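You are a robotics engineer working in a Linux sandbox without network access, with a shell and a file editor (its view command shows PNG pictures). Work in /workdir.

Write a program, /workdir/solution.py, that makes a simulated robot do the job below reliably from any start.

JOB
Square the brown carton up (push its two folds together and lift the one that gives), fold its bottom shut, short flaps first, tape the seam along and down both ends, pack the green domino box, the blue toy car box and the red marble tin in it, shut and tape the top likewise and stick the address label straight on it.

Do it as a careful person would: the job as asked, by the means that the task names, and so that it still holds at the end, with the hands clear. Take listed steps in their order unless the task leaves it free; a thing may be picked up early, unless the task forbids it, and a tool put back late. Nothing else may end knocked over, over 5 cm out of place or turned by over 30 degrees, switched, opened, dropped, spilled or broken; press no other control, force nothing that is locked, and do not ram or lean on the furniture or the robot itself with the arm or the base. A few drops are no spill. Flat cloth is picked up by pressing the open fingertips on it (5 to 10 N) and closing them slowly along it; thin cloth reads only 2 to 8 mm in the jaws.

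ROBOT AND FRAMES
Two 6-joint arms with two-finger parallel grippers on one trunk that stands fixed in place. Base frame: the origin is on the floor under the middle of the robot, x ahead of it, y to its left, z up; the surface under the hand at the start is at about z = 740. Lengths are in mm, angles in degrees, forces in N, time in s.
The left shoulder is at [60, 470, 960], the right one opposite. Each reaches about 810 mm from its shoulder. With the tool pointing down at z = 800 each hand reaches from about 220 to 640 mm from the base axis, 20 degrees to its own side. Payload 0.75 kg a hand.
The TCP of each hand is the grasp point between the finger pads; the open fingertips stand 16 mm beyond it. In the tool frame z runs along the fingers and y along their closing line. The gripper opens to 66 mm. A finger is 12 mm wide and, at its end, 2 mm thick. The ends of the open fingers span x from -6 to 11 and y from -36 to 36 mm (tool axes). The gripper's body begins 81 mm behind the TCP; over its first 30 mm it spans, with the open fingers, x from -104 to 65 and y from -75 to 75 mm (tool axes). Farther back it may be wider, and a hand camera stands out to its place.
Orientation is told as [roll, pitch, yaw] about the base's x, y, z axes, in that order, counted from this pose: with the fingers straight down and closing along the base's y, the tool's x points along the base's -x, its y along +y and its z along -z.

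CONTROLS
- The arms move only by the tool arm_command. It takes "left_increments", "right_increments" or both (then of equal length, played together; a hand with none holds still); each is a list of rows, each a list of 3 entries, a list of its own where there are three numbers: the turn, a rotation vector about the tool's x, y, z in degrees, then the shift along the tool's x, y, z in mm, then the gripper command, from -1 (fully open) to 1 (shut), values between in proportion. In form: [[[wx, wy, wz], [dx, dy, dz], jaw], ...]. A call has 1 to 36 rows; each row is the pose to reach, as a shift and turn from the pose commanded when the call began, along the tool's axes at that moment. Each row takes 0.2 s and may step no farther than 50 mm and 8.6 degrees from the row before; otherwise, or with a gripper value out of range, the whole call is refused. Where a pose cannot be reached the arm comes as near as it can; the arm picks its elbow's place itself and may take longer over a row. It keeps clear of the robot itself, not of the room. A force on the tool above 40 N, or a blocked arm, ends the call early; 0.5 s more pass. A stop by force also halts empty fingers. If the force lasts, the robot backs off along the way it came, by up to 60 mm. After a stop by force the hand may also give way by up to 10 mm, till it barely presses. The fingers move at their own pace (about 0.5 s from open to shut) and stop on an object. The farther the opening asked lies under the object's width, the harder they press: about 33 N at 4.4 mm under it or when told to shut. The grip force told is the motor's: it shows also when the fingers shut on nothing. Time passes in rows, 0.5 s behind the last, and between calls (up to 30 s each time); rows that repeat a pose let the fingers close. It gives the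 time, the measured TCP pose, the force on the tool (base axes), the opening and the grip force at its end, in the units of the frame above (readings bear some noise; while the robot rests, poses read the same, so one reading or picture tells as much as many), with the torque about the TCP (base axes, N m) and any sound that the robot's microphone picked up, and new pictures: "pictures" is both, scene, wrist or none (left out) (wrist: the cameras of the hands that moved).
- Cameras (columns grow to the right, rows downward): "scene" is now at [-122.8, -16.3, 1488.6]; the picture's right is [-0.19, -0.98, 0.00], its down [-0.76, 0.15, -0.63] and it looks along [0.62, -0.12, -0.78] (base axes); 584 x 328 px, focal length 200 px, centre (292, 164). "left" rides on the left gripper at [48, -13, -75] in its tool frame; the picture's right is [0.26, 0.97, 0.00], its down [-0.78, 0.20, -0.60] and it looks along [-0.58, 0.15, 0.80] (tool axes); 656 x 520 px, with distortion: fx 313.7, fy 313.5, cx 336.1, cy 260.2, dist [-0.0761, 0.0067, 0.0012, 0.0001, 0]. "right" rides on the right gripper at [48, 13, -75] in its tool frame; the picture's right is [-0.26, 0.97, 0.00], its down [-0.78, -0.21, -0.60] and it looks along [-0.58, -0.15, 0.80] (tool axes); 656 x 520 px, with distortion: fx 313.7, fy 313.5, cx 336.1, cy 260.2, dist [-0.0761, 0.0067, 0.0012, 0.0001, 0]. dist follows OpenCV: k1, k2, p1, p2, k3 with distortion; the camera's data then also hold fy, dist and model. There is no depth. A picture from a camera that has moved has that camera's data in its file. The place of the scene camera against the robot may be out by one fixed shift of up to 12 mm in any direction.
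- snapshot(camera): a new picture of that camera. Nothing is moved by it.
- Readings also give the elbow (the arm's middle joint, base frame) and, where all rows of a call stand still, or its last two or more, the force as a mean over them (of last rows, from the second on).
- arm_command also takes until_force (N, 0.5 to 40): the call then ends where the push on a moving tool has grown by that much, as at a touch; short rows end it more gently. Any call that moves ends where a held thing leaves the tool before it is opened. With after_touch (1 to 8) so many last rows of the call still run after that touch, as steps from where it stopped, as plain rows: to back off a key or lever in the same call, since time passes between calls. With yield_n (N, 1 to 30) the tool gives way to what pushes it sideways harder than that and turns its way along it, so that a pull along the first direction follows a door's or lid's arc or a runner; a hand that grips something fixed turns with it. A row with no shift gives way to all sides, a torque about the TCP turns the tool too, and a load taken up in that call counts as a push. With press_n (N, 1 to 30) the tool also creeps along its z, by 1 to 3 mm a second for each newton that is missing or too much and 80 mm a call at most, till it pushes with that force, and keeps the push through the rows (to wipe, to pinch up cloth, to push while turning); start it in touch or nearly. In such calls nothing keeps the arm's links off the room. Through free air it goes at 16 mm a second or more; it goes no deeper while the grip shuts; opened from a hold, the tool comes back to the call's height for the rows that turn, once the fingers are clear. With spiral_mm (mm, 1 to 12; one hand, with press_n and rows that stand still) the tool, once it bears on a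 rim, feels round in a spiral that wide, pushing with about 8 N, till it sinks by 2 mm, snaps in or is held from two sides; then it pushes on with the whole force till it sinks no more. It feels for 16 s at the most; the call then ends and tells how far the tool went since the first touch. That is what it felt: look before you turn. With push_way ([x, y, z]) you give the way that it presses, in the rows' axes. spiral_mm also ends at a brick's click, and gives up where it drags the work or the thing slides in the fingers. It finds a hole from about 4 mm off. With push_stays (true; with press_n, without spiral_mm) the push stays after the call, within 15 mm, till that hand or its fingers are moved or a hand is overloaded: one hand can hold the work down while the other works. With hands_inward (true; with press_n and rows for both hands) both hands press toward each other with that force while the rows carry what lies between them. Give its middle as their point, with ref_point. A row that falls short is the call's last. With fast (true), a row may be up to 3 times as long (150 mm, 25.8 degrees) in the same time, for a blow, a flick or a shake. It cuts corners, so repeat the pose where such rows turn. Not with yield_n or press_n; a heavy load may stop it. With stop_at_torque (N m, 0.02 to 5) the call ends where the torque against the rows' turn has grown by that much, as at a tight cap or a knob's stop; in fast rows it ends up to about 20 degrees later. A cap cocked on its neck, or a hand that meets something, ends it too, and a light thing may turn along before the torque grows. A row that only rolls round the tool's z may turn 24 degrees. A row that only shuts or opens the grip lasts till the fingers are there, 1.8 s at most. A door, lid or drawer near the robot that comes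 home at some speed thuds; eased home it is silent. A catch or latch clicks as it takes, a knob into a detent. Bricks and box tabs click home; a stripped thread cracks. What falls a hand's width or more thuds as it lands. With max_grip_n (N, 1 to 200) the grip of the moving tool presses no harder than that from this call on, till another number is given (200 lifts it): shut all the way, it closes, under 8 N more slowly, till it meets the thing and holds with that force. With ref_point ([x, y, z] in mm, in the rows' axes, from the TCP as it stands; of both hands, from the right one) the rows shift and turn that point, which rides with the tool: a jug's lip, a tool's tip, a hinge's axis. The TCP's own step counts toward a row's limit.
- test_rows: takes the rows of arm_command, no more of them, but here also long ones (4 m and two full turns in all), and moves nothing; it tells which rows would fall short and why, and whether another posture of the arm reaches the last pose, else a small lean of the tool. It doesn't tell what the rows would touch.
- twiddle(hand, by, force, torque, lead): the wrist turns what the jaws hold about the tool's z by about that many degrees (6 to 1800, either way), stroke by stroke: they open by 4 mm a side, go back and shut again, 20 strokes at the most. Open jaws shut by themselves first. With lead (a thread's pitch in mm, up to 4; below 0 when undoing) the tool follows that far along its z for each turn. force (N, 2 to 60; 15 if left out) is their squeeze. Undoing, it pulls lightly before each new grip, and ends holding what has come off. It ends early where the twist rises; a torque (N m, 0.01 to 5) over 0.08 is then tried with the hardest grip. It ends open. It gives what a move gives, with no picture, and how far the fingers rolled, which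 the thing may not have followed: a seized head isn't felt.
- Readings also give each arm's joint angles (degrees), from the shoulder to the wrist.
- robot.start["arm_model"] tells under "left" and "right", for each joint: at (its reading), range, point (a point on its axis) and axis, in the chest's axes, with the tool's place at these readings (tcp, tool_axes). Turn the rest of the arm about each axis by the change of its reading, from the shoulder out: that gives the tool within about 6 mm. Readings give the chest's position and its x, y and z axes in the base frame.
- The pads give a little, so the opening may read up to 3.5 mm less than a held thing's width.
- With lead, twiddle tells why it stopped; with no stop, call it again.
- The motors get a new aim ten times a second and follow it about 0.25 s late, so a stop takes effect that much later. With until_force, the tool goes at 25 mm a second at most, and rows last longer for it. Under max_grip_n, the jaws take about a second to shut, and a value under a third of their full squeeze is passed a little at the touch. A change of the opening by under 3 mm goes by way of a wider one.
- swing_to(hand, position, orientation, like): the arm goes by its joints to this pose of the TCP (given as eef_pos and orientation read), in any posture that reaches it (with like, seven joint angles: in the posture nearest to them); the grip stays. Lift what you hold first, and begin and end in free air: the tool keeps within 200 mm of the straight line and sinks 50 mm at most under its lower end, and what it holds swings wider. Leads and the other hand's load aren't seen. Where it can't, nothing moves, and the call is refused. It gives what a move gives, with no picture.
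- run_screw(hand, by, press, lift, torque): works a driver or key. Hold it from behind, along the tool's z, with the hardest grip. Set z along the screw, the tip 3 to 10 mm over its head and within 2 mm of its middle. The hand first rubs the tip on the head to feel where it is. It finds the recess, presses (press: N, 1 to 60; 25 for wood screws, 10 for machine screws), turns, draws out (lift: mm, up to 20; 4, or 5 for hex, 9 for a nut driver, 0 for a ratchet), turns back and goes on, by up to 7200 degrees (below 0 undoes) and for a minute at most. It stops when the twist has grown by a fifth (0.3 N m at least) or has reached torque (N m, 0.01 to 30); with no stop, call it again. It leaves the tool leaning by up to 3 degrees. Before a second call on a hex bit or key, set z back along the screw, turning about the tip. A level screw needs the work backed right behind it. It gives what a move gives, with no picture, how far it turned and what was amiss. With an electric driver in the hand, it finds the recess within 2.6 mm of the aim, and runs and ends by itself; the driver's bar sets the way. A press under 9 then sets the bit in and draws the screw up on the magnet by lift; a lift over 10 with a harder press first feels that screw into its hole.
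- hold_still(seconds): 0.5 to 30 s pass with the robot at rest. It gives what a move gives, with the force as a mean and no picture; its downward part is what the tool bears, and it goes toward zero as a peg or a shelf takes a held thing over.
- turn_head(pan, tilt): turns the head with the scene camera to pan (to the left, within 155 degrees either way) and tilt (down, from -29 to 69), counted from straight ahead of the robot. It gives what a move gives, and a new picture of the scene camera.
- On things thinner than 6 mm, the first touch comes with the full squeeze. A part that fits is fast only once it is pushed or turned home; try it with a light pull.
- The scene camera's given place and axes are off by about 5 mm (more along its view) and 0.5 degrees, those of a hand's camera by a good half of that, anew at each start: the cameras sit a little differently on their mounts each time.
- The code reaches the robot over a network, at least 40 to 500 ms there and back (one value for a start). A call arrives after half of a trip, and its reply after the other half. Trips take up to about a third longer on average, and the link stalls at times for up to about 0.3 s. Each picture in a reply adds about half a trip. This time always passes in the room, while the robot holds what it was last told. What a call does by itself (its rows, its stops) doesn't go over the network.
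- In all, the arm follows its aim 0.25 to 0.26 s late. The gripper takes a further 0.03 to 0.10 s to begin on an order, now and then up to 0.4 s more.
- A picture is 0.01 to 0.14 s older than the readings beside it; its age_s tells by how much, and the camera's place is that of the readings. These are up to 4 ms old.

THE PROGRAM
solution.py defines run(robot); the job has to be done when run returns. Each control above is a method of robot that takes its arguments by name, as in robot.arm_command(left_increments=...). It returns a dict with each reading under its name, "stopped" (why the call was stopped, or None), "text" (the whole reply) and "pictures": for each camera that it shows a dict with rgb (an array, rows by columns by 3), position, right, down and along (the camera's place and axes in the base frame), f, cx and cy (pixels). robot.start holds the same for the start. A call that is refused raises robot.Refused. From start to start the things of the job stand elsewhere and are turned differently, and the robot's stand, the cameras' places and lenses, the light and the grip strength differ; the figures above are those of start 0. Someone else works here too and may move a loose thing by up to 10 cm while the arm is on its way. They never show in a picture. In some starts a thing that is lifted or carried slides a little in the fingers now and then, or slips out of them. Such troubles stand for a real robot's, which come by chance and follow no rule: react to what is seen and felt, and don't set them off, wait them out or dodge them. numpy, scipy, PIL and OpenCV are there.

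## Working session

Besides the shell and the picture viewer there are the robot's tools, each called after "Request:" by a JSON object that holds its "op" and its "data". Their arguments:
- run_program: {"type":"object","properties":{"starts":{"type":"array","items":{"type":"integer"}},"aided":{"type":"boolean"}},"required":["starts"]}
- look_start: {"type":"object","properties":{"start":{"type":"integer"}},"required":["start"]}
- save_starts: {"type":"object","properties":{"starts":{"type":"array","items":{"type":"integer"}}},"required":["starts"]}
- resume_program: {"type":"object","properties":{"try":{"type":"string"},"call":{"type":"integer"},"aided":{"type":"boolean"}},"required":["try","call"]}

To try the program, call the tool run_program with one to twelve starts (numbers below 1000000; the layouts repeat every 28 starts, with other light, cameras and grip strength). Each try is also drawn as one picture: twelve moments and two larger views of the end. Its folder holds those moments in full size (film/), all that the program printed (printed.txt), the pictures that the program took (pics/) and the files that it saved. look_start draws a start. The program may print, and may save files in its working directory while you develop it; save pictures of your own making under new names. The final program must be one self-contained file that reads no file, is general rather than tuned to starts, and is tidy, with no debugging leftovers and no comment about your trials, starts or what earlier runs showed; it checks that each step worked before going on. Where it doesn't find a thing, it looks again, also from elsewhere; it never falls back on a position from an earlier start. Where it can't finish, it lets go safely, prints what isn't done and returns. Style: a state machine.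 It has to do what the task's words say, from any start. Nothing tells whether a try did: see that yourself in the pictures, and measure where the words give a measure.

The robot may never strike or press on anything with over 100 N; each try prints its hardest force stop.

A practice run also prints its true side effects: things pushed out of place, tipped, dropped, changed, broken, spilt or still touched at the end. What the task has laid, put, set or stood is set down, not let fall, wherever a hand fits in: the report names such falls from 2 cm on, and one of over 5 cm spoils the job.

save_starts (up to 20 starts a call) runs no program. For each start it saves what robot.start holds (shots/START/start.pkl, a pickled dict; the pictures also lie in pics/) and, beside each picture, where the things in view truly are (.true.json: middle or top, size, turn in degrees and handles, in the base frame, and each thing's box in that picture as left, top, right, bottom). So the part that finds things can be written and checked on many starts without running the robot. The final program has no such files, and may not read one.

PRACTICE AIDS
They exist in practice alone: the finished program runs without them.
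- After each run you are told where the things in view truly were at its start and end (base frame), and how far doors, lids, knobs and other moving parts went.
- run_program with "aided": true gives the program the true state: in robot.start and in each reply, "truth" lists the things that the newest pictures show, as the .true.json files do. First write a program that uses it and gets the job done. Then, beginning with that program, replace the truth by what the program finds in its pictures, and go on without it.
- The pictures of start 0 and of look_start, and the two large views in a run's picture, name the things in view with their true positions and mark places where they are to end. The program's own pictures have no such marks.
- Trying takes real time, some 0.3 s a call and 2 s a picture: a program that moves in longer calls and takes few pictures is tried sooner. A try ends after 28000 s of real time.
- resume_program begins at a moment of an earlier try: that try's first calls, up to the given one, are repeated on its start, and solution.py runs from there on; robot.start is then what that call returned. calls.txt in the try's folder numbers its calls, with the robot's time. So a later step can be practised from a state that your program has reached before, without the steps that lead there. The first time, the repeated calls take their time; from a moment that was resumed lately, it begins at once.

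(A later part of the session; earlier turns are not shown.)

```bash
cd /workdir; cat src/a_geo.py src/b_route.py
```

```text
import re
from collections import namedtuple

import numpy as np
import cv2
from scipy import ndimage
from scipy.optimize import least_squares
from scipy.sparse.csgraph import shortest_path
from scipy.spatial.transform import Rotation

# ---------------------------------------------------------------- geometry

TABLE = 740.0
UP = np.array([0.0, 0.0, 1.0])
TOOL_DOWN = np.diag([-1.0, 1.0, -1.0])


def V(*values):
    return np.array(values, float)


def norm(v):
    return float(np.linalg.norm(v))


def unit(v):
    return np.asarray(v, float) / norm(v)


def wrap(angle, period=360.0):
    return (angle + period / 2) % period - period / 2


def sind(angle):
    return np.sin(np.radians(angle))


def cosd(angle):
    return np.cos(np.radians(angle))


def heading(v):
    return float(np.degrees(np.arctan2(v[1], v[0])))


def Rx(a):
    c, s = cosd(a), sind(a)
    return np.array([[1, 0, 0], [0, c, -s], [0, s, c]])


def Ry(a):
    c, s = cosd(a), sind(a)
    return np.array([[c, 0, s], [0, 1, 0], [-s, 0, c]])


def Rz(a):
    c, s = cosd(a), sind(a)
    return np.array([[c, -s, 0], [s, c, 0], [0, 0, 1]])


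def turn(vector):
    """Rotation matrix of a rotation vector in degrees."""
    return cv2.Rodrigues(np.radians(np.asarray(vector, float)))[0]


def turn_of(R):
    """Rotation vector, in degrees, of a rotation matrix."""
    return Rotation.from_matrix(R).as_rotvec(degrees=True)


def from_rpy(angles):
    return Rz(angles[2]) @ Ry(angles[1]) @ Rx(angles[0]) @ TOOL_DOWN


def to_rpy(R):
    return Rotation.from_matrix(R @ TOOL_DOWN).as_euler("xyz", degrees=True)


def axes(z, x=None, y=None):
    """Axes with the given z, and with x or y as near as can be to the given one."""
    z = unit(z)
    if x is not None:
        y = np.cross(z, x)
    x = unit(np.cross(y, z))
    return np.column_stack([x, np.cross(z, x), z])


class Pose:
    """A rigid frame. pose @ other chains frames; pose.at(...) maps points out of it."""

    def __init__(self, p, R=None):
        self.p = np.array(p, float)
        self.R = np.eye(3) if R is None else np.array(R, float)

    def __matmul__(self, other):
        return Pose(self.p + self.R @ other.p, self.R @ other.R)

    def __add__(self, shift):
        return Pose(self.p + shift, self.R)

    def __sub__(self, shift):
        return Pose(self.p - shift, self.R)

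    def inv(self):
        return Pose(-self.R.T @ self.p, self.R.T)

    def at(self, *point):
        return np.asarray(point[0] if len(point) == 1 else point, float) @ self.R.T + self.p

    def local(self, points):
        return (np.asarray(points, float) - self.p) @ self.R

    def shifted(self, *shift):
        return Pose(self.at(*shift), self.R)

    def turned(self, vector, about):
        R = turn(vector)
        return Pose(about + R @ (self.p - about), R @ self.R)

    def blend(self, other, t):
        return Pose(self.p + t * (other.p - self.p), self.R @ turn(t * turn_of(self.R.T @ other.R)))

    def gap(self, other):
        return norm(self.p - other.p), norm(turn_of(self.R.T @ other.R))

    @property
    def yaw(self):
        return heading(self.R[:, 0])


class Trouble(Exception):
    """A step that did not work out."""


# ---------------------------------------------------------------- arm kinematics

SHOULDER = {"left": V(60, 470, 960), "right": V(60, -470, 960)}
SIDE = {"left": 1.0, "right": -1.0}
UPPER_ARM, ELBOW_KINK, FOREARM, HAND = 305.94, 11.31, 300.0, 199.8
JOINT_LOW = V(-175, -104, 2, -175, -105, -175)
JOINT_HIGH = V(175, 70, 178, 175, 126, 175)


def links(side, q):
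    """Elbow, wrist centre and tool pose at the given joint angles."""
    s = -SIDE[side]
    waist = Rz(s * q[0])
    elbow = SHOULDER[side] + UPPER_ARM * (waist @ Ry(q[1] + ELBOW_KINK))[:, 2]
    forearm = waist @ Ry(q[1] + q[2])
    wrist = elbow + FOREARM * forearm[:, 2]
    R = forearm @ Rz(s * q[3]) @ Ry(q[4]) @ Rz(s * q[5])
    return elbow, wrist, Pose(wrist + HAND * R[:, 2], R)


def forward(side, q):
    return links(side, q)[2]


def levers(side, q):
    """How elbow, wrist and TCP move with each joint, in metres a radian: [joint, point, axis]."""
    def points(angles):
        elbow, wrist, tool = links(side, angles)
        return np.array([elbow, wrist, tool.p])
    return (np.array([points(q + 0.01 * row) for row in np.eye(6)]) - points(q)) / np.radians(10)


def postures(side, pose):
    """The two sets of joint angles that give a tool pose (none if it is too far)."""
    s = -SIDE[side]
    w = pose.p - HAND * pose.R[:, 2] - SHOULDER[side]
    d = norm(w)
    if not 60 < d < UPPER_ARM + FOREARM - 0.3:
        return []
    lean = np.degrees(np.arctan2(np.hypot(w[0], w[1]), w[2]))
    q2 = lean - ELBOW_KINK - np.degrees(np.arccos((UPPER_ARM**2 + d * d - FOREARM**2) / (2 * UPPER_ARM * d)))
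    q3 = lean - q2 + np.degrees(np.arccos((FOREARM**2 + d * d - UPPER_ARM**2) / (2 * FOREARM * d)))
    M = (Rz(heading(w)) @ Ry(q2 + q3)).T @ pose.R
    q4, q6 = heading(M[:, 2]), heading([-M[2, 0], M[2, 1]])
    q5 = np.degrees(np.arccos(np.clip(M[2, 2], -1, 1)))
    return [V(s * heading(w), q2, q3, s * wrap(q4 + flip), sign * q5, s * wrap(q6 + flip))
            for flip, sign in ((0, 1), (180, -1))]


def nearest_posture(side, pose, near):
    options = [near + wrap(q - near) for q in postures(side, pose)]
    return min(options, key=lambda q: norm(q - near)) if options else None


def within_reach(side, pose, reach=588.0):
    """The pose, leant about the fingertips toward the shoulder as far as the reach demands."""
    tips = pose.at(0, 0, 16)
    for _ in range(40):
        wrist = pose.at(0, 0, -HAND)
        if norm(wrist - SHOULDER[side]) <= reach:
            break
        pose = pose.turned(unit(np.cross(wrist - tips, SHOULDER[side] - tips)), tips)
    return pose


def slack(q):
    """Degrees left to the nearest joint limit; a nearly straight elbow counts as one."""
    return float(min(np.min(q - JOINT_LOW), np.min(JOINT_HIGH - q), q[2] - 22))

# ---------------------------------------------------------------- finding a free way


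def lattice(xs, ys, zs):
    return np.array([(x, y, z) for x in xs for y in ys for z in zs], float)


GRIPPER_BODY = np.vstack([lattice((-18, 18), np.linspace(-78, 78, 5), (-75, -112)),
                          lattice((62,), (-34, 0, 34), (-75, -110)),
                          lattice((-115, -86, -58), (-21, 21), (-88, -120, -155)),
                          lattice((-32, 32), (-32, 32), (-150, -200))])


def hand_points(gap):
    """Points on the outside of a hand, in the tool frame. The fingers are wedges."""
    fingers = [lattice((-6 - 0.25 * d, 11 + 0.25 * d), np.array([-1, 1]) * (gap / 2 + 2 + min(0.45 * d, 24)), (16 - d,))
               for d in (0, 22, 44, 66)]
    return np.vstack(fingers + [GRIPPER_BODY])


class Block:
    """A box to keep clear of, given by two opposite corners in a frame."""

    def __init__(self, frame, low, high):
        self.frame, self.low, self.high = frame, V(*low), V(*high)

    def distance(self, points):
        local = self.frame.local(points)
        beyond = np.maximum(self.low - local, local - self.high)
        return np.linalg.norm(np.maximum(beyond, 0), axis=-1) + np.minimum(beyond.max(-1), 0)


ORIGIN = Pose((0, 0, 0))
FURNITURE = [Block(ORIGIN, (0, -2000, 0), (2000, 2000, TABLE)), Block(ORIGIN, (-500, -800, 0), (213, 800, 833))]


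def clearance(arm, q, blocks):
    """The least distance from hand, load and forearm to any of the blocks."""
    elbow, wrist, tool = links(arm.side, q)
    outline = tool.at(np.vstack([hand_points(arm.gap), arm.load]))
    forearm = np.linspace(elbow, wrist, 6)
    return min(min(b.distance(outline).min(), b.distance(forearm).min() - 40) for b in blocks)


def blocks_of(arm):
    """An arm where it stands, as blocks for the other one to avoid."""
    elbow, wrist, tool = links(arm.side, arm.q_goal)
    blocks = [Block(tool, (-25, -60, -80), (30, 60, 16)), Block(tool, (-115, -80, -215), (62, 80, -75)),
              Block(Pose(elbow, axes(wrist - elbow, x=UP)), (-40, -40, -40), (40, 40, FOREARM + 40))]
    return blocks + ([Block(tool, arm.load.min(0), arm.load.max(0))] if len(arm.load) else [])


def joint_length(a, b):
    return norm((a - b) * V(1, 1, 0.8, 0.4, 0.5, 0.25))


def find_route(arm, target, blocks, margin=28.0):
    """Joint angles to pass, the target last, that keep the arm clear of the blocks."""
    nodes = [arm.q_goal, target]
    ends = [(forward(arm.side, q), clearance(arm, q, blocks)) for q in nodes]

    def free(q):
        tool = forward(arm.side, q)
        needed = min([margin] + [room - 4 + 0.15 * norm(tool.p - pose.p) for pose, room in ends])
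        return slack(q) >= 0 and clearance(arm, q, blocks) >= needed

    def open_between(a, b):
        steps = np.linspace(a, b, int(joint_length(a, b) / 1.5) + 2)
        return all(free(q) for q in np.random.default_rng(0).permutation(steps))

    random = np.random.default_rng(0)
    shut = set()
    for _ in range(8):
        while True:
            cost = np.array([[0 if (i, j) in shut else joint_length(a, b) + 10 for j, b in enumerate(nodes)]
                             for i, a in enumerate(nodes)])
            before = shortest_path(cost, indices=0, return_predecessors=True)[1]
            if before[1] < 0:
                break
            way = [1]
            while way[0]:
                way.insert(0, before[way[0]])
            blocked = next(((i, j) for i, j in zip(way, way[1:]) if not open_between(nodes[i], nodes[j])), None)
            if blocked is None:
                return [nodes[i] for i in way[1:]]
            shut |= {blocked, blocked[::-1]}
        for t in np.repeat((0, 0.5, 1), 5):
            q = nodes[0] + t * (target - nodes[0]) + random.normal(V(-6, -14, 0, 0, 0, 0), V(10, 10, 12, 10, 14, 10))
            if free(q):
                nodes.append(q)
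    raise Trouble("there is no free way for the %s arm" % arm.side)
```

```bash
cd /workdir; cat src/c_rig.py src/d_cam.py dev/devlib.py
```

```text
# ---------------------------------------------------------------- moving the arms

OPEN, SHUT = -1.0, 1.0
Row = namedtuple("Row", "aim q play jaw push")


def jaw_for(gap):
    return float(np.clip(1 - gap / 33.0, OPEN, SHUT))


class Arm:
    """One arm. All poses and joint angles are true ones, that is readings plus offsets."""

    SOFTNESS = V(0.33, 0.21, 0.2, 0.72, 0.3, 2.0)    # degrees that each joint gives per N m
    MASSES = V(0.92, 0.87, 0.3)                      # kg, as if at elbow, wrist and TCP

    def __init__(self, side):
        self.side = side
        self.offsets = np.zeros(6)      # true joint angles less the motors' readings
        self.mount = None               # the hand camera in the tool frame
        self.q_read = None
        self.aim = None                 # pose last commanded, as the motors count
        self.unsure = False             # whether a stop has left that pose in doubt
        self.q_goal = None              # joint angles last asked for
        self.play = np.zeros(6)         # the way each joint last moved, -1 to 1
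        self.trim = np.zeros(6)         # lag that the friction model leaves over
        self.push = np.zeros(3)         # force that the tool is to exert
        self.jaw = OPEN
        self.force = np.zeros(3)
        self.gap = 66.0
        self.load = np.zeros((0, 3))    # points on what the hand holds, in the tool frame

    def read(self, reply):
        self.q_read = np.delete(V(*reply[self.side + "_joint angles"]), 2)
        self.as_read = Pose(reply[self.side + "_eef_pos"], from_rpy(reply[self.side + "_orientation"]))
        self.force = V(*reply[self.side + "_ft_force"])
        self.torque = V(*reply[self.side + "_torque"])
        self.gap = reply[self.side + "_finger_gap"]

    @property
    def q(self):
        return self.q_read + self.offsets

    @property
    def pose(self):
        return forward(self.side, self.q)

    @property
    def goal(self):
        return forward(self.side, self.q_goal)

    def command_for(self, q, play, push=(0, 0, 0)):
        """The pose to command so that weight, friction and the push leave the joints at q."""
        arms = levers(self.side, q)
        load = -9.81 * arms[:, :, 2] @ self.MASSES
        sag = V(0, 0.31, -0.16, 0, 0.05, 0) + V(0, 0.165, 0.13, 0.86, 0.26, 0) * load
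        friction = V(0.18, 0.52, 0.43, 0.15, 0.26, 0.2) + V(0, 0.098, 0, 0.25, 0.07, 0) * np.abs(load)
        give = self.SOFTNESS * (arms[:, 2] @ push)
        return forward(self.side, q - self.offsets - sag + friction * play - self.trim + give)

    def solve(self, pose, near=None):
        q = nearest_posture(self.side, pose, self.q_goal if near is None else near)
        if q is None or slack(q) < 0:
            raise Trouble("the %s hand cannot reach %s" % (self.side, np.round(pose.p)))
        return q


class Rig:
    """Both arms, and the calls that move them."""

    ROW, ROWS = (49.0, 8.4), 36

    def __init__(self, robot):
        self.robot = robot
        self.left, self.right = self.arms = Arm("left"), Arm("right")
        self.calls = 0
        self.things = {}                # blocks to keep clear of, by name
        self.take(robot.start)
        for arm in self.arms:
            arm.aim, arm.q_goal = arm.as_read, arm.q

    def take(self, reply):
        self.reply = reply
        for arm in self.arms:
            if arm.side + "_eef_pos" in reply:
                arm.read(reply)
        return reply

    def call(self, name, **arguments):
        self.calls += 1
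        return self.take(getattr(self.robot, name)(**arguments))

    def swing(self, arm, q, push=(0, 0, 0)):
        """Go by the joints through free air. This also makes the commanded pose known exactly."""
        arm.play = np.clip(np.trunc((q - arm.q) / 0.3), -1, 1)
        arm.trim = np.zeros(6)
        aim = arm.command_for(q, arm.play, push)
        self.call("swing_to", hand=arm.side, position=aim.p.tolist(), orientation=to_rpy(aim.R).tolist(),
                  like=np.insert(q - arm.offsets, 2, 0).tolist())
        arm.aim, arm.q_goal, arm.unsure = aim, np.array(q), False

    def run(self, joints, jaws=None, push=None, rest=False, **options):
        """Play lists of joint angles, one list for each moving arm, in step. True if not stopped.

        jaws gives lists of gripper commands likewise, push the forces to build up on the way.
        With rest the command ends in the middle of the friction, where the joints do not creep.
        """
        count = max(len(qs) for qs in joints.values())
        plan = {}
        for arm, qs in joints.items():
            grips, force = (jaws or {}).get(arm, [arm.jaw]), (push or {}).get(arm, arm.push)
            plan[arm] = [(qs[min(i, len(qs) - 1)], grips[min(i, len(grips) - 1)],
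                          arm.push + (force - arm.push) * min(i + 1, count) / count, i < count + 2)
                         for i in range(count + 3 * rest)]
        done, slips = 0, 0
        while done < count + 3 * rest:
            rows, reached = self.rows_for({arm: steps[done:] for arm, steps in plan.items()})
            stop = self.send(rows, options)
            if not stop:
                done += reached[-1]
                continue
            # Fingers that only brush past card count as holding it, so this stop can be idle.
            slips += 1
            if "left the tool" not in stop or slips > 8 or any(len(arm.load) and arm.gap < 1.5 for arm in joints):
                return False
            for arm in joints:
                self.swing(arm, arm.q, plan[arm][min(done + reached[-1], count) - 1][2])
            row = re.search(r"row (\d+)", stop)
            done += ([0] + reached)[min(int(row.group(1)) - 1, len(reached))] if row else 0
        return True

    def rows_for(self, plan):
        """Rows for one call, and for each row how many steps of the plan are done after it."""
        last = {arm: Row(arm.aim, arm.q_goal, arm.play, arm.jaw, arm.push) for arm in plan}
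        rows, reached = {arm: [] for arm in plan}, []
        for i, steps in enumerate(zip(*plan.values())):
            new, parts = {}, 1
            for arm, (q, jaw, force, moving) in zip(plan, steps):
                play = np.clip(last[arm].play + (q - last[arm].q) / 0.15, -1, 1) * moving
                arm.trim = arm.trim * np.exp(-np.abs(q - last[arm].q) / 4)
                new[arm] = Row(arm.command_for(q, play, force), q, play, jaw, force)
                parts = max(parts, *np.ceil(np.divide(last[arm].aim.gap(new[arm].aim), self.ROW)).astype(int))
            if len(reached) + parts > self.ROWS and reached:
                break
            for arm in plan:
                rows[arm] += [new[arm]._replace(aim=last[arm].aim.blend(new[arm].aim, t))
                              for t in np.arange(1, parts + 1) / parts]
            reached += [i] * (parts - 1) + [i + 1]
            last = new
        return rows, reached

    def send(self, rows, options):
        """One call of arm_command. Gives the reason if it was stopped."""
        arguments = dict(options, pictures="none")
        for arm, arm_rows in rows.items():
            steps = [(arm.aim.inv() @ row.aim, row.jaw) for row in arm_rows]
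            arguments[arm.side + "_increments"] = [[turn_of(s.R).tolist(), s.p.tolist(), float(jaw)] for s, jaw in steps]
        reply = self.call("arm_command", **arguments)
        for arm, arm_rows in rows.items():
            if reply["stopped"]:
                row = min(arm_rows, key=lambda r: sum(r.aim.gap(arm.as_read)))
                arm.aim, arm.q_goal, arm.jaw, arm.push, arm.unsure = arm.as_read, arm.q, row.jaw, np.zeros(3), True
            else:
                arm.aim, arm.q_goal, arm.play, arm.jaw, arm.push = arm_rows[-1]
        return reply["stopped"] and "%s %s" % (reply["stopped"], reply["text"])

    def move(self, paths, step=25.0, spin=6.0, hold=0, **options):
        """Move tools along straight lines through poses; paths maps each arm to its poses."""
        paths = {arm: p if isinstance(p, list) else [p] for arm, p in paths.items()}
        now = {arm: arm.goal for arm in paths}
        joints = {arm: [] for arm in paths}
        for i in range(max(len(p) for p in paths.values())):
            ahead = {arm: p[min(i, len(p) - 1)] for arm, p in paths.items()}
            parts = max(1, *(int(np.ceil(max(np.divide(now[arm].gap(ahead[arm]), (step, spin))) - 1e-6)) for arm in paths))
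            for arm in paths:
                for t in np.arange(1, parts + 1) / parts:
                    joints[arm].append(arm.solve(now[arm].blend(ahead[arm], t), joints[arm][-1] if joints[arm] else None))
            now = ahead
        return self.run({arm: qs + qs[-1:] * hold for arm, qs in joints.items()}, **options)

    def glide(self, targets, step=42.0, spin=7.5, **options):
        """Move by the joints, evenly, through lists of joint angles."""
        targets = {arm: q if isinstance(q, list) else [q] for arm, q in targets.items()}
        joints = {}
        for arm, stops in targets.items():
            joints[arm], q = [], arm.q_goal
            for stop in stops:
                probe = [forward(arm.side, q + t * (stop - q)) for t in np.linspace(0, 1, 9)]
                parts = max(max(np.divide(a.gap(b), (step, spin))) for a, b in zip(probe, probe[1:])) * 8
                parts = int(np.ceil(max(parts, np.abs(stop - q).max() / 10, 1)))
                joints[arm] += [q + t * (stop - q) for t in np.arange(1, parts + 1) / parts]
                q = stop
        return self.run(joints, **options)

    def other(self, arm):
        return self.left if arm is self.right else self.right

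    def obstacles(self, arm):
        return FURNITURE + list(self.things.values()) + blocks_of(self.other(arm))

    def posture_for(self, arm, poses):
        """Joint angles for the first pose, such that the others can follow without a wrist flip."""
        best = None
        for first in postures(arm.side, poses[0]):
            qs = [first]
            for a, b in zip(poses, poses[1:]):
                for t in (0.25, 0.5, 0.75, 1):
                    qs.append(None if qs[-1] is None else nearest_posture(arm.side, a.blend(b, t), qs[-1]))
            if qs[-1] is not None and min(map(slack, qs)) >= 0:
                cost = joint_length(first, arm.q_goal) + 8 * max(12 - min(map(slack, qs)), 0) + 40 * (first[4] < 0)
                if best is None or cost < best[0]:
                    best = cost, first
        if best is None:
            raise Trouble("the %s hand cannot reach %s" % (arm.side, np.round(poses[0].p)))
        return best[1]

    def travel(self, arm, *poses):
        """Go round all obstacles to the first pose. The other poses are the ones to follow."""
        target = self.posture_for(arm, poses) if isinstance(poses[0], Pose) else poses[0]
        if not self.glide({arm: find_route(arm, target, self.obstacles(arm))}, rest=not arm.unsure):
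            raise Trouble("the %s arm was stopped on its way" % arm.side)
        if arm.unsure:
            self.swing(arm, target)

    def settle(self, *arms, within=2.5, tries=2):
        """Correct what is left between the goal and the reading. For free air only."""
        for _ in range(tries):
            off = [a for a in arms if a.pose.gap(a.goal)[0] > within or a.pose.gap(a.goal)[1] > 0.4 * within]
            if not off:
                return
            for arm in off:
                error = arm.q - arm.q_goal
                error[np.abs(error) < V(0.06, 0.06, 0.08, 0.15, 0.15, 0.25)] = 0
                reverse = error * arm.play > 0
                error[reverse & (np.abs(error) < 0.25)] = 0
                arm.play = np.where(error != 0, -np.sign(error), arm.play)
                arm.trim = np.clip(np.where(reverse & (error != 0), -0.1 * np.sign(error), arm.trim + error), -2, 2)
            self.run({arm: [arm.q_goal] for arm in off}, rest=True)

    def grip(self, jaws, rows=3, **options):
        self.run({arm: [arm.q_goal] * rows for arm in jaws}, {arm: [jaw] for arm, jaw in jaws.items()}, **options)

    def picture(self, source):
        """A new picture of the scene camera or of an arm's camera, with its true place."""
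        name = source if source == "scene" else source.side
        data = self.call("snapshot", camera=name)["pictures"][name]
        if source == "scene":
            return Camera(data, self.head @ Camera.told(data))
        return Camera(data, source.pose @ source.mount)

# ---------------------------------------------------------------- cameras


class Camera:
    """A picture together with the pose (x right, y down, z along) and lens that it was taken with."""

    def __init__(self, data, pose=None):
        self.rgb = np.asarray(data["rgb"])
        self.pose = pose or self.told(data)
        self.f = V(data["f"], data.get("fy", data["f"]))
        self.centre = V(data["cx"], data["cy"])
        self.dist = np.array(data.get("dist", np.zeros(5)), float)

    @staticmethod
    def told(data):
        return Pose(data["position"], axes(data["along"], x=data["right"]))

    def project(self, points):
        local = self.pose.local(points)
        depth = np.maximum(local[..., 2], 1.0)
        x, y = np.clip(local[..., 0] / depth, -2, 2), np.clip(local[..., 1] / depth, -2, 2)
        k1, k2, p1, p2, k3 = self.dist
        r2 = x * x + y * y
        k = 1 + r2 * (k1 + r2 * (k2 + r2 * k3))
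        return self.centre + self.f * np.stack([x * k + 2 * p1 * x * y + p2 * (r2 + 2 * x * x),
                                                y * k + p1 * (r2 + 2 * y * y) + 2 * p2 * x * y], -1)

    def normalised(self, pixels):
        K = np.array([[self.f[0], 0, self.centre[0]], [0, self.f[1], self.centre[1]], [0, 0, 1]])
        pixels = np.asarray(pixels, float).reshape(-1, 1, 2)
        return cv2.undistortPointsIter(pixels, K, self.dist, None, None, (3, 20, 1e-9))[:, 0]

    def rays(self, pixels):
        flat = self.normalised(pixels)
        return np.column_stack([flat, np.ones(len(flat))]) @ self.pose.R.T

    def on_level(self, pixels, z):
        rays = self.rays(pixels)
        return self.pose.p + rays * (z - self.pose.p[2]) / np.minimum(rays[:, 2:], -1e-3)

# ---- dev helpers
import pickle, base64, zlib
np.set_printoptions(precision=1, suppress=True, linewidth=200)
KNOWN = ('clock', 'left_', 'right_', 'chest', 'head pan', 'left joints', 'right joints', 'truth', 'stops so far')
_take = Rig.take
def take(self, reply):
    extra = [l for l in reply.get('text', '').split('\n') if l and l != 'taken' and not l.startswith(KNOWN)]
    if extra: print('  #%d' % self.calls, ' | '.join(extra)[:260])
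    return _take(self, reply)
Rig.take = take
def show(tag, *arms):
    for a in arms:
        print('%s #%d t%.0f %s' % (tag, G.calls, G.reply.get('clock', 0), a.side[0]), a.pose.p, 'e', a.pose.p - a.goal.p, turn_of(a.pose.R @ a.goal.R.T), 'q', a.q.round(), 'F', a.force, 'gap', a.gap)
PICS = []
def snap(src, tag):
    c = G.picture(src); name = '%s_%s' % (tag, (src if src == 'scene' else src.side)[0])
    cv2.imwrite(name + '.png', c.rgb[..., ::-1])
    meta = dict(p=c.pose.p, R=c.pose.R, f=c.f, centre=c.centre, dist=c.dist, truth=G.reply.get('truth'), arms={a.side: (a.q, a.gap) for a in G.arms})
    pickle.dump(meta, open(name + '.pk', 'wb'))
    return c
def truth(src='scene'):
    r = G.call('snapshot', camera=src); return {t['name'].replace('brown carton', 'c').strip(): t for t in r['truth']}
def angles(T): return ' '.join('%s=%.0f' % (''.join(w[0] for w in n.split()[1:] if w != 'flap'), t['now']) for n, t in sorted(T.items()) if 'now' in t and abs(t['now']) >= .5)
CAL = {7: {'left': ([0.55, 0.13, -0.08, -1.68, 0.49, -0.14], [0.17, 0.01, -0.05, -2.0, 2.72, -0.35]), 'right': ([1.86, 0.07, 0.18, -4.76, -0.85, -2.96], [-0.09, -0.1, -0.02, 3.57, 1.36, -3.7])},
       0: {'left': ([0.59, -0.47, 0.48, 0.31, -3.11, -2.29], [-0.23, -0.14, 0.08, 1.51, -2.88, -5.06]), 'right': ([-0.62, -0.43, -0.04, -0.18, 1.15, 2.43], [-0.04, -0.16, 0.02, -2.14, -1.15, 1.74])}}
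def devrig(robot, s):
    global G
    G = Rig(robot); G.head = Pose((0, 0, 0))
    for a in G.arms:
        off, cam = CAL[s][a.side]; m = a.as_read.inv() @ Camera.told(robot.start['pictures'][a.side])
        a.offsets = V(*off); a.mount = Pose(m.p + cam[3:], turn(cam[:3]) @ m.R); a.q_goal = a.q
    return G
def look_pose(arm, eye, target, spin):
    """tool pose that puts the camera at eye looking at target; spin turns about the view"""
    z = unit(np.subtract(target, eye))
    return Pose(eye, axes(z, x=V(0.01, 1, 0.013)) @ Rz(spin)) @ arm.mount.inv()
def best_look(arm, eye, target, zmin=790):
    best = None
    for spin in range(0, 360, 10):
        P = look_pose(arm, eye, target, spin)
        low = min(P.at(p)[2] for p in [(0, 40, 16), (0, -40, 16)] + [(x, y, -81) for x in (-104, 65) for y in (-75, 75)])
        for q in postures(arm.side, P)[:1]:
            if slack(q) > 4 and low > zmin and q[4] > 12:
                c = norm((q - V(20, 20, 90, 0, 70, 0)) * V(0, .3, .3, 1, .5, .5))
                if best is None or c < best[0]: best = (c, q)
    return None if best is None else best[1]
def save_state(obj, tag):
    r = G.robot; G.robot = None; rep = G.reply; G.reply = None
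    pickle.dump(obj, open('state_%s.pk' % tag, 'wb')); G.robot = r; G.reply = rep
    print('STATE', tag, 'at call', G.calls)
def done(): print(' ' * 2500)
import copy, traceback
HIST = {}
def plain(o):
    if isinstance(o, Pose): return ('Pose', o.p.copy(), o.R.copy())
    if isinstance(o, dict): return {k: plain(v) for k, v in o.items()}
    if isinstance(o, list): return [plain(v) for v in o]
    return copy.deepcopy(o)
def unplain(o):
    if isinstance(o, tuple) and len(o) == 3 and isinstance(o[0], str) and o[0] == 'Pose': return Pose(o[1], o[2])
    if isinstance(o, dict): return {k: unplain(v) for k, v in o.items()}
    if isinstance(o, list): return [unplain(v) for v in o]
    return o
MEM = {}; SEEN = {}
def remember():
    HIST[G.calls] = plain(dict(arms=[a.__dict__ for a in G.arms], head=getattr(G, 'head', None), mem=MEM, calls=G.calls, truth=list(SEEN.values())))
_call = Rig.call
def call(self, name, **k):
    global G
    G = self; remember(); r = _call(self, name, **k)
    if 'clock' in r: self.clock = r['clock']
    SEEN.update({t['name']: t for t in r.get('truth', [])})
    return r
Rig.call = call
def show(tag, *arms):
    for a in arms:
        print('%s #%d t%.0f %s' % (tag, G.calls, getattr(G, 'clock', 0), a.side[0]), a.pose.p, 'e', a.pose.p - a.goal.p, turn_of(a.pose.R @ a.goal.R.T), 'q', a.q.round().astype(int), 'F', a.force.round().astype(int), 'gap', a.gap)
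def resumed(robot):
    global G
    S = unplain(pickle.loads(zlib.decompress(base64.b64decode(RESUME))))
    G = Rig.__new__(Rig); G.robot = robot; G.left, G.right = G.arms = Arm('left'), Arm('right'); G.calls = S['calls']; G.head = S['head']; G.reply = robot.start; G.things = {}
    for a, d in zip(G.arms, S['arms']): a.__dict__.update(d)
    MEM.update(S['mem']); SEEN.update({t['name']: t for t in S.get('truth') or []})
    return G
def dev_run(robot):
    try: main(robot)
    except Exception: print(traceback.format_exc()[-900:])
    remember(); pickle.dump(HIST, open('hist.pk', 'wb')); done()
def tip(p, R): return Pose(np.array(p) - 16 * R[:, 2], R)

def tr(reply=None): return {t['name'].replace('brown carton', 'c').strip(): t for t in (reply or G.reply).get('truth', [])}
def cpose():
    T = tr(); return Pose(V(*T['c']['centre'][:2], 740), Rz(T['c']['yaw']))
def rep(tag):
    T = tr(); print(tag, '#%d' % G.calls, T['c']['centre'] if 'c' in T else '', [T['c'].get(k) for k in ('yaw', 'tilt')] if 'c' in T else '', angles(T))
def goto(arm, P, up=0):
    qs = [q for q in postures(arm.side, P + V(0, 0, up)) if slack(q) > 2]
    return min(qs, key=lambda q: norm(q - arm.q_goal))
def kpose(T=None):
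    """standing carton: origin under its middle, x along its length to the right"""
    T = T or tr(); c = T['c']; yaw = wrap(c['yaw'] + 90, 180) - 90
    K = Pose(V(*c['centre'][:2], 740), Rz(yaw)); other = [t for n, t in T.items() if n in ('c back wall', 'c left wall', 'c right wall')]
    s = np.sign(K.local(other[0]['centre'])[1]) if other else MEM.get('ks', 1); MEM['ks'] = s
    return K.shifted(0, 86.75 * s, 0)
def repk(tag):
    T = tr(); K = kpose(T) if 'c' in T else None
    print(tag, '#%d' % G.calls, *([K.p[:2], T['c']['centre'][2], round(K.yaw), T['c'].get('tilt')] if K else []), angles({n: t for n, t in T.items() if n not in ('c back wall', 'c left wall')}))
def gun_at(p, d, pitch):
    x = -(d * cosd(pitch) + UP * sind(pitch)); y = UP * cosd(pitch) - d * sind(pitch)
    Rg = np.column_stack([x, y, np.cross(x, y)]); return Pose(V(*p) - Rg @ V(143, -49, 0), Rg)
def repg(tag, arm):
    t = tr().get('red tape gun'); Gp = arm.pose @ MEM['gun']
    print(tag, '#%d' % G.calls, 'roller', Gp.at(143, -49, 0), 'F', arm.force.round(), 'gap', arm.gap, *(['err', Gp.local(t['centre']), Gp.local(t['handles'][0])] if t else []))
def kpose(T=None):
    T = T or tr(); c = T['c']; yaw = wrap(c['yaw'] + 60, 180) - 60
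    K = Pose(V(*c['centre'][:2], 740), Rz(yaw)); other = [t for n, t in T.items() if n in ('c back wall', 'c left wall', 'c right wall')]
    s = np.sign(K.local(other[0]['centre'])[1]) if other else MEM.get('ks', 1); MEM['ks'] = s
    return K.shifted(0, 86.75 * s, 0)
def dry(): return G.robot.__class__.__name__ == 'Fake'

def carton_block(K, top=275): G.things['carton'] = Block(K, (-126, -91, 0), (126, 91, top))

def along(poses, **k): return G.move({a: [p[a] for p in poses] for a in poses[0]}, **k)
GUN_POINTS = np.vstack([lattice((-150, -85, -20), (-28, -6), (-25, 0)), lattice((143,), (-60, -25), (-28, 28)), np.array([(38.5 + 53 * cosd(a), 10 + 53 * sind(a), z) for a in range(0, 360, 45) for z in (-28, 28)])])
```

```bash
cd /workdir; for f in e21 e33 e34; do echo "#### $f"; cat dev/$f.py; done; cat tools/mk tools/dry tools/last; cat L/printed.txt | head -60
```

```text
#### e21
def main(robot):
    g = resumed(robot); L, R = g.arms
    truth(); K = Pose((372.7, -54.5, 740), Rz(-89)) if dry() else kpose(); repk("start"); H = 183
    lean = 15
    def hand(K, s, u, z): return tip(K.at(s * u, 20, z), axes(K.R @ V(0, sind(lean), -cosd(lean)), x=K.R @ V(0, -1, 0)))
    two = lambda K, *a: {L: hand(K, -1, *a), R: hand(K, 1, *a)}
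    def arc(phi, r=50, off=0):
        thick = np.interp(phi, (0, 24, 90), (18, 4, 2)) + off
        return two(K, 122 - r * sind(phi) + 33 + thick * cosd(phi), H + r * cosd(phi) + 2 * sind(phi))
    def along(poses, **k): g.move({a: [p[a] for p in poses] for a in poses[0]}, **k)
    g.grip({L: OPEN, R: OPEN}); carton_block(K)
    P = arc(0, off=20)
    for a in g.arms: g.travel(a, P[a])
    along([arc(p) for p in np.arange(0, 91, 9)], step=10); repk('90')
    along([arc(p) for p in np.arange(99, 127, 9)], step=10); repk('126'); show('down', L, R)
    gap = 15; d = 30
    g.move(two(K, 124.5 - gap / 2, H - d), jaws={a: [jaw_for(gap)] for a in g.arms}, step=4, hold=2); repk('pinch'); print('   ', [(a.gap, g.reply[a.side + '_grip_force']) for a in g.arms])
    K2 = Pose((380, -70, 740), Rz(-35)); u = 124.5 - gap / 2
    along([two(K.blend(K2, t), u, H - d) for t in np.linspace(0, 1, 13)[1:]]); repk('turned'); show('turned', L, R)
    g.move(two(K2, 112, H - d), jaws={a: [jaw_for(40)] for a in g.arms}, hold=1); repk('open')
    g.move(two(K2, 112, H + 30), step=10); repk('up'); g.move(two(K2, 150, H + 60), jaws={L: [SHUT], R: [SHUT]}); truth(); repk('out'); snap('scene', 'out')
    K = K2 if dry() else kpose(); carton_block(K)
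    for a, s in ((L, -1), (R, 1)): g.move({a: a.goal + 20 * s * K.R[:, 0]})
    def long(s, phi, r=50, off=0, u=-30):
        ln = 28 if s > 0 else 35
        p = V(u, s * 87, H + 4) + r * V(0, -s * sind(phi), cosd(phi)) + (1.75 + off + (8 if s > 0 else 2) * max(cosd(phi + ln), 0)) * V(0, s * cosd(phi), sind(phi))
        return tip(K.at(p), axes(K.R @ V(0, -s * sind(ln), -cosd(ln)), x=K.R @ (V(0, -1, 0) if s > 0 else V(-1, 0, 0))))
    both = lambda *a, **k: {L: long(1, *a, **k), R: long(-1, *a, **k)}
    for a in g.arms: g.travel(a, both(0, off=25)[a], both(90)[a])
    along([both(p) for p in np.arange(0, 46, 9)], step=10); repk('45')
    along([both(p) for p in np.arange(54, 100, 9)], step=10); repk('99'); show('flat', L, R); snap('scene', 'flat')
    along([both(p, off=4) for p in np.arange(90, 29, -10)] + [both(30, off=50)], step=12); truth(); repk('rest'); snap('scene', 'rest')
#### e33
def main(robot):
    g = resumed(robot); L, R = g.arms
    truth(); K = kpose(); u, w = K.R[:, 0], K.R[:, 1]; repk('start'); H = 99; carton_block(K, 192)
    lean = 15
    def far(uu, z): return tip(K.at(uu, 20, z), axes(K.R @ V(0, sind(lean), -cosd(lean)), x=-w))
    def farc(phi, r=50, off=0):
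        thick = np.interp(phi, (0, 24, 90), (18, 4, 2)) + off
        return far(122 - r * sind(phi) + 33 + thick * cosd(phi), H + r * cosd(phi) + 2 * sind(phi))
    def near(phi, off=0, ww=30):
        r = np.interp(phi, (30, 90), (52, 44)); ln = 52
        p = V(-122, ww, H) + r * V(sind(phi), 0, cosd(phi)) + (1.75 + off + 9 * abs(cosd(phi + ln))) * V(-cosd(phi), 0, sind(phi))
        return tip(K.at(p), axes(K.R @ V(sind(ln), 0, -cosd(ln)), x=-u))
    g.grip({L: SHUT, R: OPEN})
    g.travel(L, near(0, 22), near(97)); g.travel(R, farc(0, off=20), farc(126)); g.settle(L, R)
    along([{L: near(p), R: farc(p)} for p in np.arange(0, 91, 9)], step=10); repk('90')
    along([{L: near(97), R: farc(p)} for p in np.arange(99, 127, 9)], step=10); repk('126'); show('down', L, R)
    gap = 15; d = 30
    g.move({R: far(124.5 - gap / 2, H - d)}, jaws={R: [jaw_for(gap)]}, step=4, hold=2); repk('pinch'); print('   ', R.gap); snap('scene', 'pinch')
    g.move({R: far(112, H - d)}, jaws={R: [jaw_for(40)]}, hold=1); g.move({R: far(112, H + 30)}, step=10); g.move({R: far(160, H + 75)}, jaws={R: [SHUT]}); truth(); repk('out')
    K = kpose(); carton_block(K, 192); u, w = K.R[:, 0], K.R[:, 1]
    def long(s, phi, r=55, off=0, u=-30):
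        ln = 28 if s > 0 else 35
        p = V(u, s * 87, H + 4) + r * V(0, -s * sind(phi), cosd(phi)) + (1.75 + off + (8 if s > 0 else 2) * max(cosd(phi + ln), 0)) * V(0, s * cosd(phi), sind(phi))
        return tip(K.at(p), axes(K.R @ V(0, -s * sind(ln), -cosd(ln)), x=K.R @ (V(0, -1, 0) if s > 0 else V(-1, 0, 0))))
    g.travel(R, long(-1, 0, off=25, u=-10), long(-1, 90))
    g.move({R: [long(-1, p, u=-10) for p in np.arange(0, 46, 9)]}, step=10); repk('45')
    g.move({R: [long(-1, p, u=-10) for p in np.arange(54, 100, 9)]}, step=10); repk('99'); show('flat', R); snap('scene', 'right')
    g.move({L: L.goal.shifted(0, 0, -75)}, step=12); repk('left out')
    g.travel(L, long(1, 0, off=25, u=-50), long(1, 90, u=-50))
    g.move({L: [long(1, p, u=-50) for p in np.arange(0, 46, 9)]}, step=10); repk('45')
    g.move({L: [long(1, p, u=-50) for p in np.arange(54, 100, 9)]}, step=10); repk('99'); show('flat', L); snap('scene', 'both')
    g.move({L: L.goal + 70 * UP - 30 * u + 20 * w, R: R.goal + 70 * UP - 40 * w}, step=12); repk('rest')
    g.move({L: L.goal + 30 * UP - 60 * u, R: R.goal + 30 * UP - 40 * w}); snap('scene', 'rest')
#### e34
def main(robot):
    g = resumed(robot); L, R = g.arms
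    K = Pose((382, -56.8, 740), Rz(-36)); u, w = K.R[:, 0], K.R[:, 1]; H = 99; carton_block(K, 192)
    lean = 15
    def far(uu, z): return tip(K.at(uu, 20, z), axes(K.R @ V(0, sind(lean), -cosd(lean)), x=-w))
    def farc(phi, r=50, off=0):
        thick = np.interp(phi, (0, 24, 90), (18, 4, 2)) + off
        return far(122 - r * sind(phi) + 33 + thick * cosd(phi), H + r * cosd(phi) + 2 * sind(phi))
    def near(phi, off=0, ww=30):
        r = np.interp(phi, (30, 90), (52, 44)); ln = 52
        p = V(-122, ww, H) + r * V(sind(phi), 0, cosd(phi)) + (1.75 + off + 9 * abs(cosd(phi + ln))) * V(-cosd(phi), 0, sind(phi))
        return tip(K.at(p), axes(K.R @ V(sind(ln), 0, -cosd(ln)), x=-u))
    g.move({L: near(100)}, push={L: -6 * UP}, hold=2); repk('near')
    gap = 12; d = 30
    g.move({R: far(124.5 - gap / 2, H - d)}, jaws={R: [jaw_for(gap)]}, step=4, hold=2); repk('pinch'); print('   ', R.gap); snap('scene', 'pinch')
    g.move({R: far(112, H - d)}, jaws={R: [jaw_for(40)]}, hold=1); g.move({R: far(112, H + 30)}, step=10); g.move({R: far(160, H + 75)}, jaws={R: [SHUT]}); truth(); repk('out')
    K = kpose(); carton_block(K, 192); u, w = K.R[:, 0], K.R[:, 1]
    def long(s, phi, r=55, off=0, u=-30):
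        ln = 28 if s > 0 else 35
        p = V(u, s * 87, H + 4) + r * V(0, -s * sind(phi), cosd(phi)) + (1.75 + off + (8 if s > 0 else 2) * max(cosd(phi + ln), 0)) * V(0, s * cosd(phi), sind(phi))
        return tip(K.at(p), axes(K.R @ V(0, -s * sind(ln), -cosd(ln)), x=K.R @ (V(0, -1, 0) if s > 0 else V(-1, 0, 0))))
    g.travel(R, long(-1, 0, r=65, off=25, u=-20), long(-1, 90))
    g.move({R: [long(-1, p, r=65, u=-20) for p in np.arange(0, 19, 9)]}, step=10); repk('18'); g.move({R: [long(-1, p, r=65, u=-20) for p in np.arange(27, 46, 9)]}, step=10); repk('45')
    if not dry() and tr()['c front top flap']['now'] < 20: return
    g.move({R: [long(-1, p, r=60, u=-20) for p in np.arange(54, 100, 9)]}, step=10); repk('99'); show('flat', R); snap('scene', 'right')
    g.move({L: L.goal.shifted(0, 0, -75)}, step=12, push={L: 0 * UP}); repk('left out')
    g.travel(L, long(1, 0, off=25, u=-50), long(1, 90, u=-50))
    g.move({L: [long(1, p, u=-50) for p in np.arange(0, 46, 9)]}, step=10); repk('45')
    g.move({L: [long(1, p, u=-50) for p in np.arange(54, 100, 9)]}, step=10); repk('99'); show('flat', L); snap('scene', 'both')
    g.move({L: L.goal + 70 * UP - 30 * u + 20 * w, R: R.goal + 70 * UP - 40 * w}, step=12); repk('rest')
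    g.move({L: L.goal + 30 * UP - 60 * u, R: R.goal + 30 * UP - 40 * w}); snap('scene', 'rest')
#!/usr/bin/env python3
# mk exp.py [run call]: build a dev solution
import sys, glob, pickle, zlib, base64, time, py_compile
src = ''.join(open(f).read() for f in sorted(glob.glob('/workdir/src/[a-y]_*.py'))) + open('/workdir/dev/devlib.py').read() + open('/workdir/dev/' + sys.argv[1]).read()
if len(sys.argv) > 2:
    d = glob.glob('/workdir/runs/%s*' % sys.argv[2])[0]
    H = pickle.load(open(d + '/hist.pk', 'rb')); print(d.split('/')[-1])
    src += '\nRESUME = %r\n' % base64.b64encode(zlib.compress(pickle.dumps(H[int(sys.argv[3])])))
src += '\nrun = dev_run\n'
open('/workdir/solution.py', 'w').write(src); py_compile.compile('/workdir/solution.py', doraise=True); print('built', time.strftime('%T'))
#!/usr/bin/env python3
"""kinematic dry run of solution.py (resumed dev programs): catches code errors and unreachable poses"""
import os, sys, io, contextlib
os.makedirs('/tmp/dry', exist_ok=True); src = open('/workdir/solution.py').read(); os.chdir('/tmp/dry')
ns = {}; exec(compile(src, 'solution.py', 'exec'), ns); globals().update({k: v for k, v in ns.items() if not k.startswith('__')})
S = unplain(pickle.loads(zlib.decompress(base64.b64decode(RESUME))))
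class Fake:
    Refused = RuntimeError
    def __init__(s): s.q = {a['side']: a['q_read'] for a in S['arms']}; s.start = s.reply(); s.warn = set()
    def reply(s, cam=None):
        r = dict(stopped=None, text='', clock=0, truth=S.get('truth') or [], pictures={})
        G = ns.get('G')
        for i, h in enumerate(('left', 'right')):
            P = forward(h, s.q[h])
            r.update({h + '_joint angles': np.insert(s.q[h], 2, 0), h + '_eef_pos': P.p, h + '_orientation': to_rpy(P.R), h + '_ft_force': [0, 0, 0], h + '_torque': [0, 0, 0], h + '_finger_gap': 20, h + '_grip_force': 0})
        if cam: r['pictures'][cam] = dict(rgb=np.zeros((520, 656, 3), np.uint8), f=313, cx=328, cy=260, position=[0, 0, 1400], along=[0, 0, -1], right=[0, -1, 0])
        return r
    def snapshot(s, camera): return s.reply(camera)
    def __getattr__(s, n): return lambda **k: s.reply()
_send = Rig.send; _swing = Rig.swing; STAT = {}
def note(arm, q):
    st = STAT.setdefault(arm.side, dict(slack=999, q5=999)); st['slack'] = min(st['slack'], slack(q)); st['q5'] = min(st['q5'], abs(q[4]))
    if abs(q[4]) < 8 or slack(q) < 3: print('   !!', arm.side, 'call', ns['G'].calls, q.round())
BODY = np.array([(x, y, z) for x in (-18, 18) for y in (-78, 78) for z in (-75, -112)] + [(x, y, z) for x in (35, 62) for y in (-34, 34) for z in (-75, -110)] + [(x, y, z) for x in (-115, -58) for y in (-21, 21) for z in (-88, -155)] + [(x, y, -200) for x in (-28, 28) for y in (-28, 28)])
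def clear(arm, qs):
    P = np.array([forward(arm.side, q).at(np.vstack([BODY, arm.load])) for q in qs]).reshape(-1, 3)
    st = np.hypot(np.maximum(P[:, 0] - 213, 0), np.maximum(P[:, 2] - 833, 0)).min()
    if st < 15 or P[:, 2].min() < 738: print('   !!', arm.side, 'call', ns['G'].calls, 'stand %.0f low %.0f' % (st, P[:, 2].min()))
def send(self, rows, options):
    for arm, r in rows.items():
        clear(arm, [x[1] for x in r])
        note(arm, min((x[1] for x in r), key=lambda q: min(slack(q), abs(q[4]) - 5))); self.robot.q[arm.side] = r[-1][1] - arm.offsets
    return _send(self, rows, options)
def swing(self, arm, q, *a): note(arm, q); self.robot.q[arm.side] = q - arm.offsets; return _swing(self, arm, q, *a)
Rig.send = send; Rig.swing = swing
out = io.StringIO()
with contextlib.redirect_stdout(out): ns['run'](Fake())
L = [l for l in out.getvalue().split('\n') if l.strip()]
if 'v' not in sys.argv[1:]:
    k = [i for i, l in enumerate(L) if 'Traceback' in l or 'File "' in l]
    L = [l for l in L[:k[0] if k else None] if '!!' in l or l.startswith('D ')] + (L[max(k[0] - 1, 0):] if k else [])
print('\n'.join(l[:200] for l in L)); print('dry', {k: {a: round(b) for a, b in v.items()} for k, v in STAT.items()}, 'calls', ns['G'].calls)
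#!/bin/bash
d=$(ls -dt /workdir/runs/0* | head -1); ln -sfn $d /workdir/L; date +%T; echo $d; grep -v '^ *$' $d/printed.txt | cut -c1-${1:-220}
near #276 [382.  -56.8] 792.0 -36 90 bb=90 lb=90 lt=123 rt=98 rw=92
  #277 stopped in row 4 (right hand): the held thing left the tool; the commanded pose is now the measured one
  #279 stopped in row 1 (right hand): the held thing left the tool; the commanded pose is now the measured one
pinch #281 [379.  -57.8] 792.0 -36 90 bb=90 lb=90 lt=160 rt=97 rw=92
    15.8
out #286 [379.  -57.8] 792.0 -36 90 bb=90 lb=90 lt=98 rt=96 rw=92
18 #288 [388.  -48.4] 792.0 -32 90 bb=90 ft=7 lb=90 lt=98 rt=95 rw=92
45 #289 [407.3 -18.7] 792.0 -24 90 bb=90 ft=6 lb=90 lt=98 rt=95 rw=92
                                                                                                                                                                                                                                                                                                                                                                                                                                                                                                                                                                                                                                                                                                                                                                                                                                                                                                                                                                                                                                                                                                                                                                                                                                                                                                                                                                                                                                                                                                                                                                                                                                                                                                                                                  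                                                                                                                                                                                                                                                                                                                                                                                                                                                                                                                                                                                                                                                                                                                                                                                                                                                  
```

```bash
cd /workdir; ls -la L/ L/film; cat tools/mont.py
```

```text
L/:
total 1328
drwxr-xr-x  4 agent agent   4096 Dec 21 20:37 .
drwxr-xr-x 58 agent agent   4096 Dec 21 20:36 ..
-rw-r--r--  1 agent agent   6612 Jan  1  1970 calls.txt
drwxr-xr-x  2 agent agent   4096 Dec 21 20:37 film
-rw-r--r--  1 agent agent 921028 Jan  1  1970 film.png
-rw-r--r--  1 agent agent 100344 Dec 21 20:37 hist.pk
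drwxr-xr-x  2 agent agent   4096 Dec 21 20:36 pics
-rw-r--r--  1 agent agent   3542 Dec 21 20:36 pinch_s.pk
-rw-r--r--  1 agent agent 259223 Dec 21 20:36 pinch_s.png
-rw-r--r--  1 agent agent   3075 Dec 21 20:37 printed.txt
-rw-r--r--  1 agent agent  38106 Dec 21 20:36 solution.py

L/film:
total 2648
drwxr-xr-x 2 agent agent   4096 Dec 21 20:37 .
drwxr-xr-x 4 agent agent   4096 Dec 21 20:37 ..
-rw-r--r-- 1 agent agent 226615 Jan  1  1970 00_574s.png
-rw-r--r-- 1 agent agent 226615 Jan  1  1970 01_574s.png
-rw-r--r-- 1 agent agent 221513 Jan  1  1970 02_602s.png
-rw-r--r-- 1 agent agent 221513 Jan  1  1970 03_602s.png
-rw-r--r-- 1 agent agent 221513 Jan  1  1970 04_602s.png
-rw-r--r-- 1 agent agent 221513 Jan  1  1970 05_602s.png
-rw-r--r-- 1 agent agent 225255 Jan  1  1970 06_607s.png
-rw-r--r-- 1 agent agent 225255 Jan  1  1970 07_607s.png
-rw-r--r-- 1 agent agent 225255 Jan  1  1970 08_607s.png
-rw-r--r-- 1 agent agent 225255 Jan  1  1970 09_607s.png
-rw-r--r-- 1 agent agent 218516 Jan  1  1970 10_621s.png
-rw-r--r-- 1 agent agent 218516 Jan  1  1970 11_621s.png
#!/usr/bin/env python3
"""mont.py out cols scale file[:rot180][:l,t,r,b] ..."""
import sys
from PIL import Image, ImageDraw
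out, cols, sc = sys.argv[1], int(sys.argv[2]), float(sys.argv[3])
ims=[]
for a in sys.argv[4:]:
    f,*o=a.split(':'); im=Image.open(f).convert('RGB')
    for x in o:
        if x=='r': im=im.rotate(180)
        else: im=im.crop(tuple(map(int,x.split(','))))
    im=im.resize((int(im.width*sc),int(im.height*sc)),Image.LANCZOS)
    ImageDraw.Draw(im).text((3,3),f.split('/')[-1][:-4],fill=(255,255,0))
    ims.append(im)
w=max(i.width for i in ims); h=max(i.height for i in ims)
W=Image.new('RGB',(w*cols,h*((len(ims)+cols-1)//cols)))
for i,im in enumerate(ims): W.paste(im,((i%cols)*w,(i//cols)*h))
W.save('/workdir/view/'+out+'.png')
```

```bash
cd /workdir; python3 tools/mont.py m 2 1 L/film/02_602s.png L/film/10_621s.png; python3 -c "
from PIL import Image; print(Image.open('view/m.png').size)"; grep -v '^ *$' runs/054*/printed.txt | cut -c1-200
```

```text
(1280, 400)
start #270 [382.  -56.8] 792.0 -36 90 lb=90 rw=92
90 #274 [382.  -56.8] 792.0 -36 90 bb=90 lb=90 lt=88 rt=79 rw=92
126 #275 [382.  -56.8] 792.0 -36 90 bb=90 lb=90 lt=122 rt=86 rw=92
down #275 t592 l [328.5  16.6 861.1] e [ 1.5 -3.6  8.2] [-1.  -0.7 -0.3] q [  69   26  112 -104   26  127] F [-2  4  8] gap 0.1
down #275 t592 r [ 484.5 -109.   832.3] e [1.5 1.6 5.6] [ 0.6 -0.4 -0.2] q [ 39  39  77   5  49 -18] F [1 1 7] gap 66.1
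pinch #276 [380.  -57.8] 792.0 -36 90 bb=90 lb=90 lt=157 rt=87 rw=92
    15.4
out #281 [380.  -57.8] 792.0 -36 90 bb=90 lb=90 lt=88 rt=87 rw=92
45 #283 [407.7 -26.4] 792.0 -25 90 bb=90 ft=5 lb=90 lt=88 rt=88 rw=92
99 #284 [422.2  -3. ] 792.0 -19 90 bb=90 ft=2 lb=90 lt=87 rt=88 rw=92
flat #284 t613 r [349.1 -84.9 855.7] e [1.6 0.7 6.4] [ 0.5 -0.5 -0. ] q [ 53  18 116   3  10  86] F [-2 -6 12] gap 0.1
left out #286 [422.2  -3. ] 792.0 -19 90 bb=90 ft=2 lb=90 lt=87 rt=52 rw=92
45 #288 [426.5  -6.6] 792.0 -22 90 bb=90 bt=-1 ft=1 lb=90 lt=87 rt=56 rw=92
99 #289 [426.5  -6.6] 792.0 -22 90 bb=90 bt=2 ft=1 lb=90 lt=87 rt=91 rw=92
flat #289 t626 l [365.6   3.3 854.8] e [ 2.6 -0.6  4.5] [-0.7 -0.4  0.3] q [47 43 68 31 66 89] F [2 2 8] gap 0.1
rest #291 [425.5  -6.6] 792.0 -22 90 bb=90 bt=1 ft=1 lb=90 lt=87 rt=53 rw=92
```

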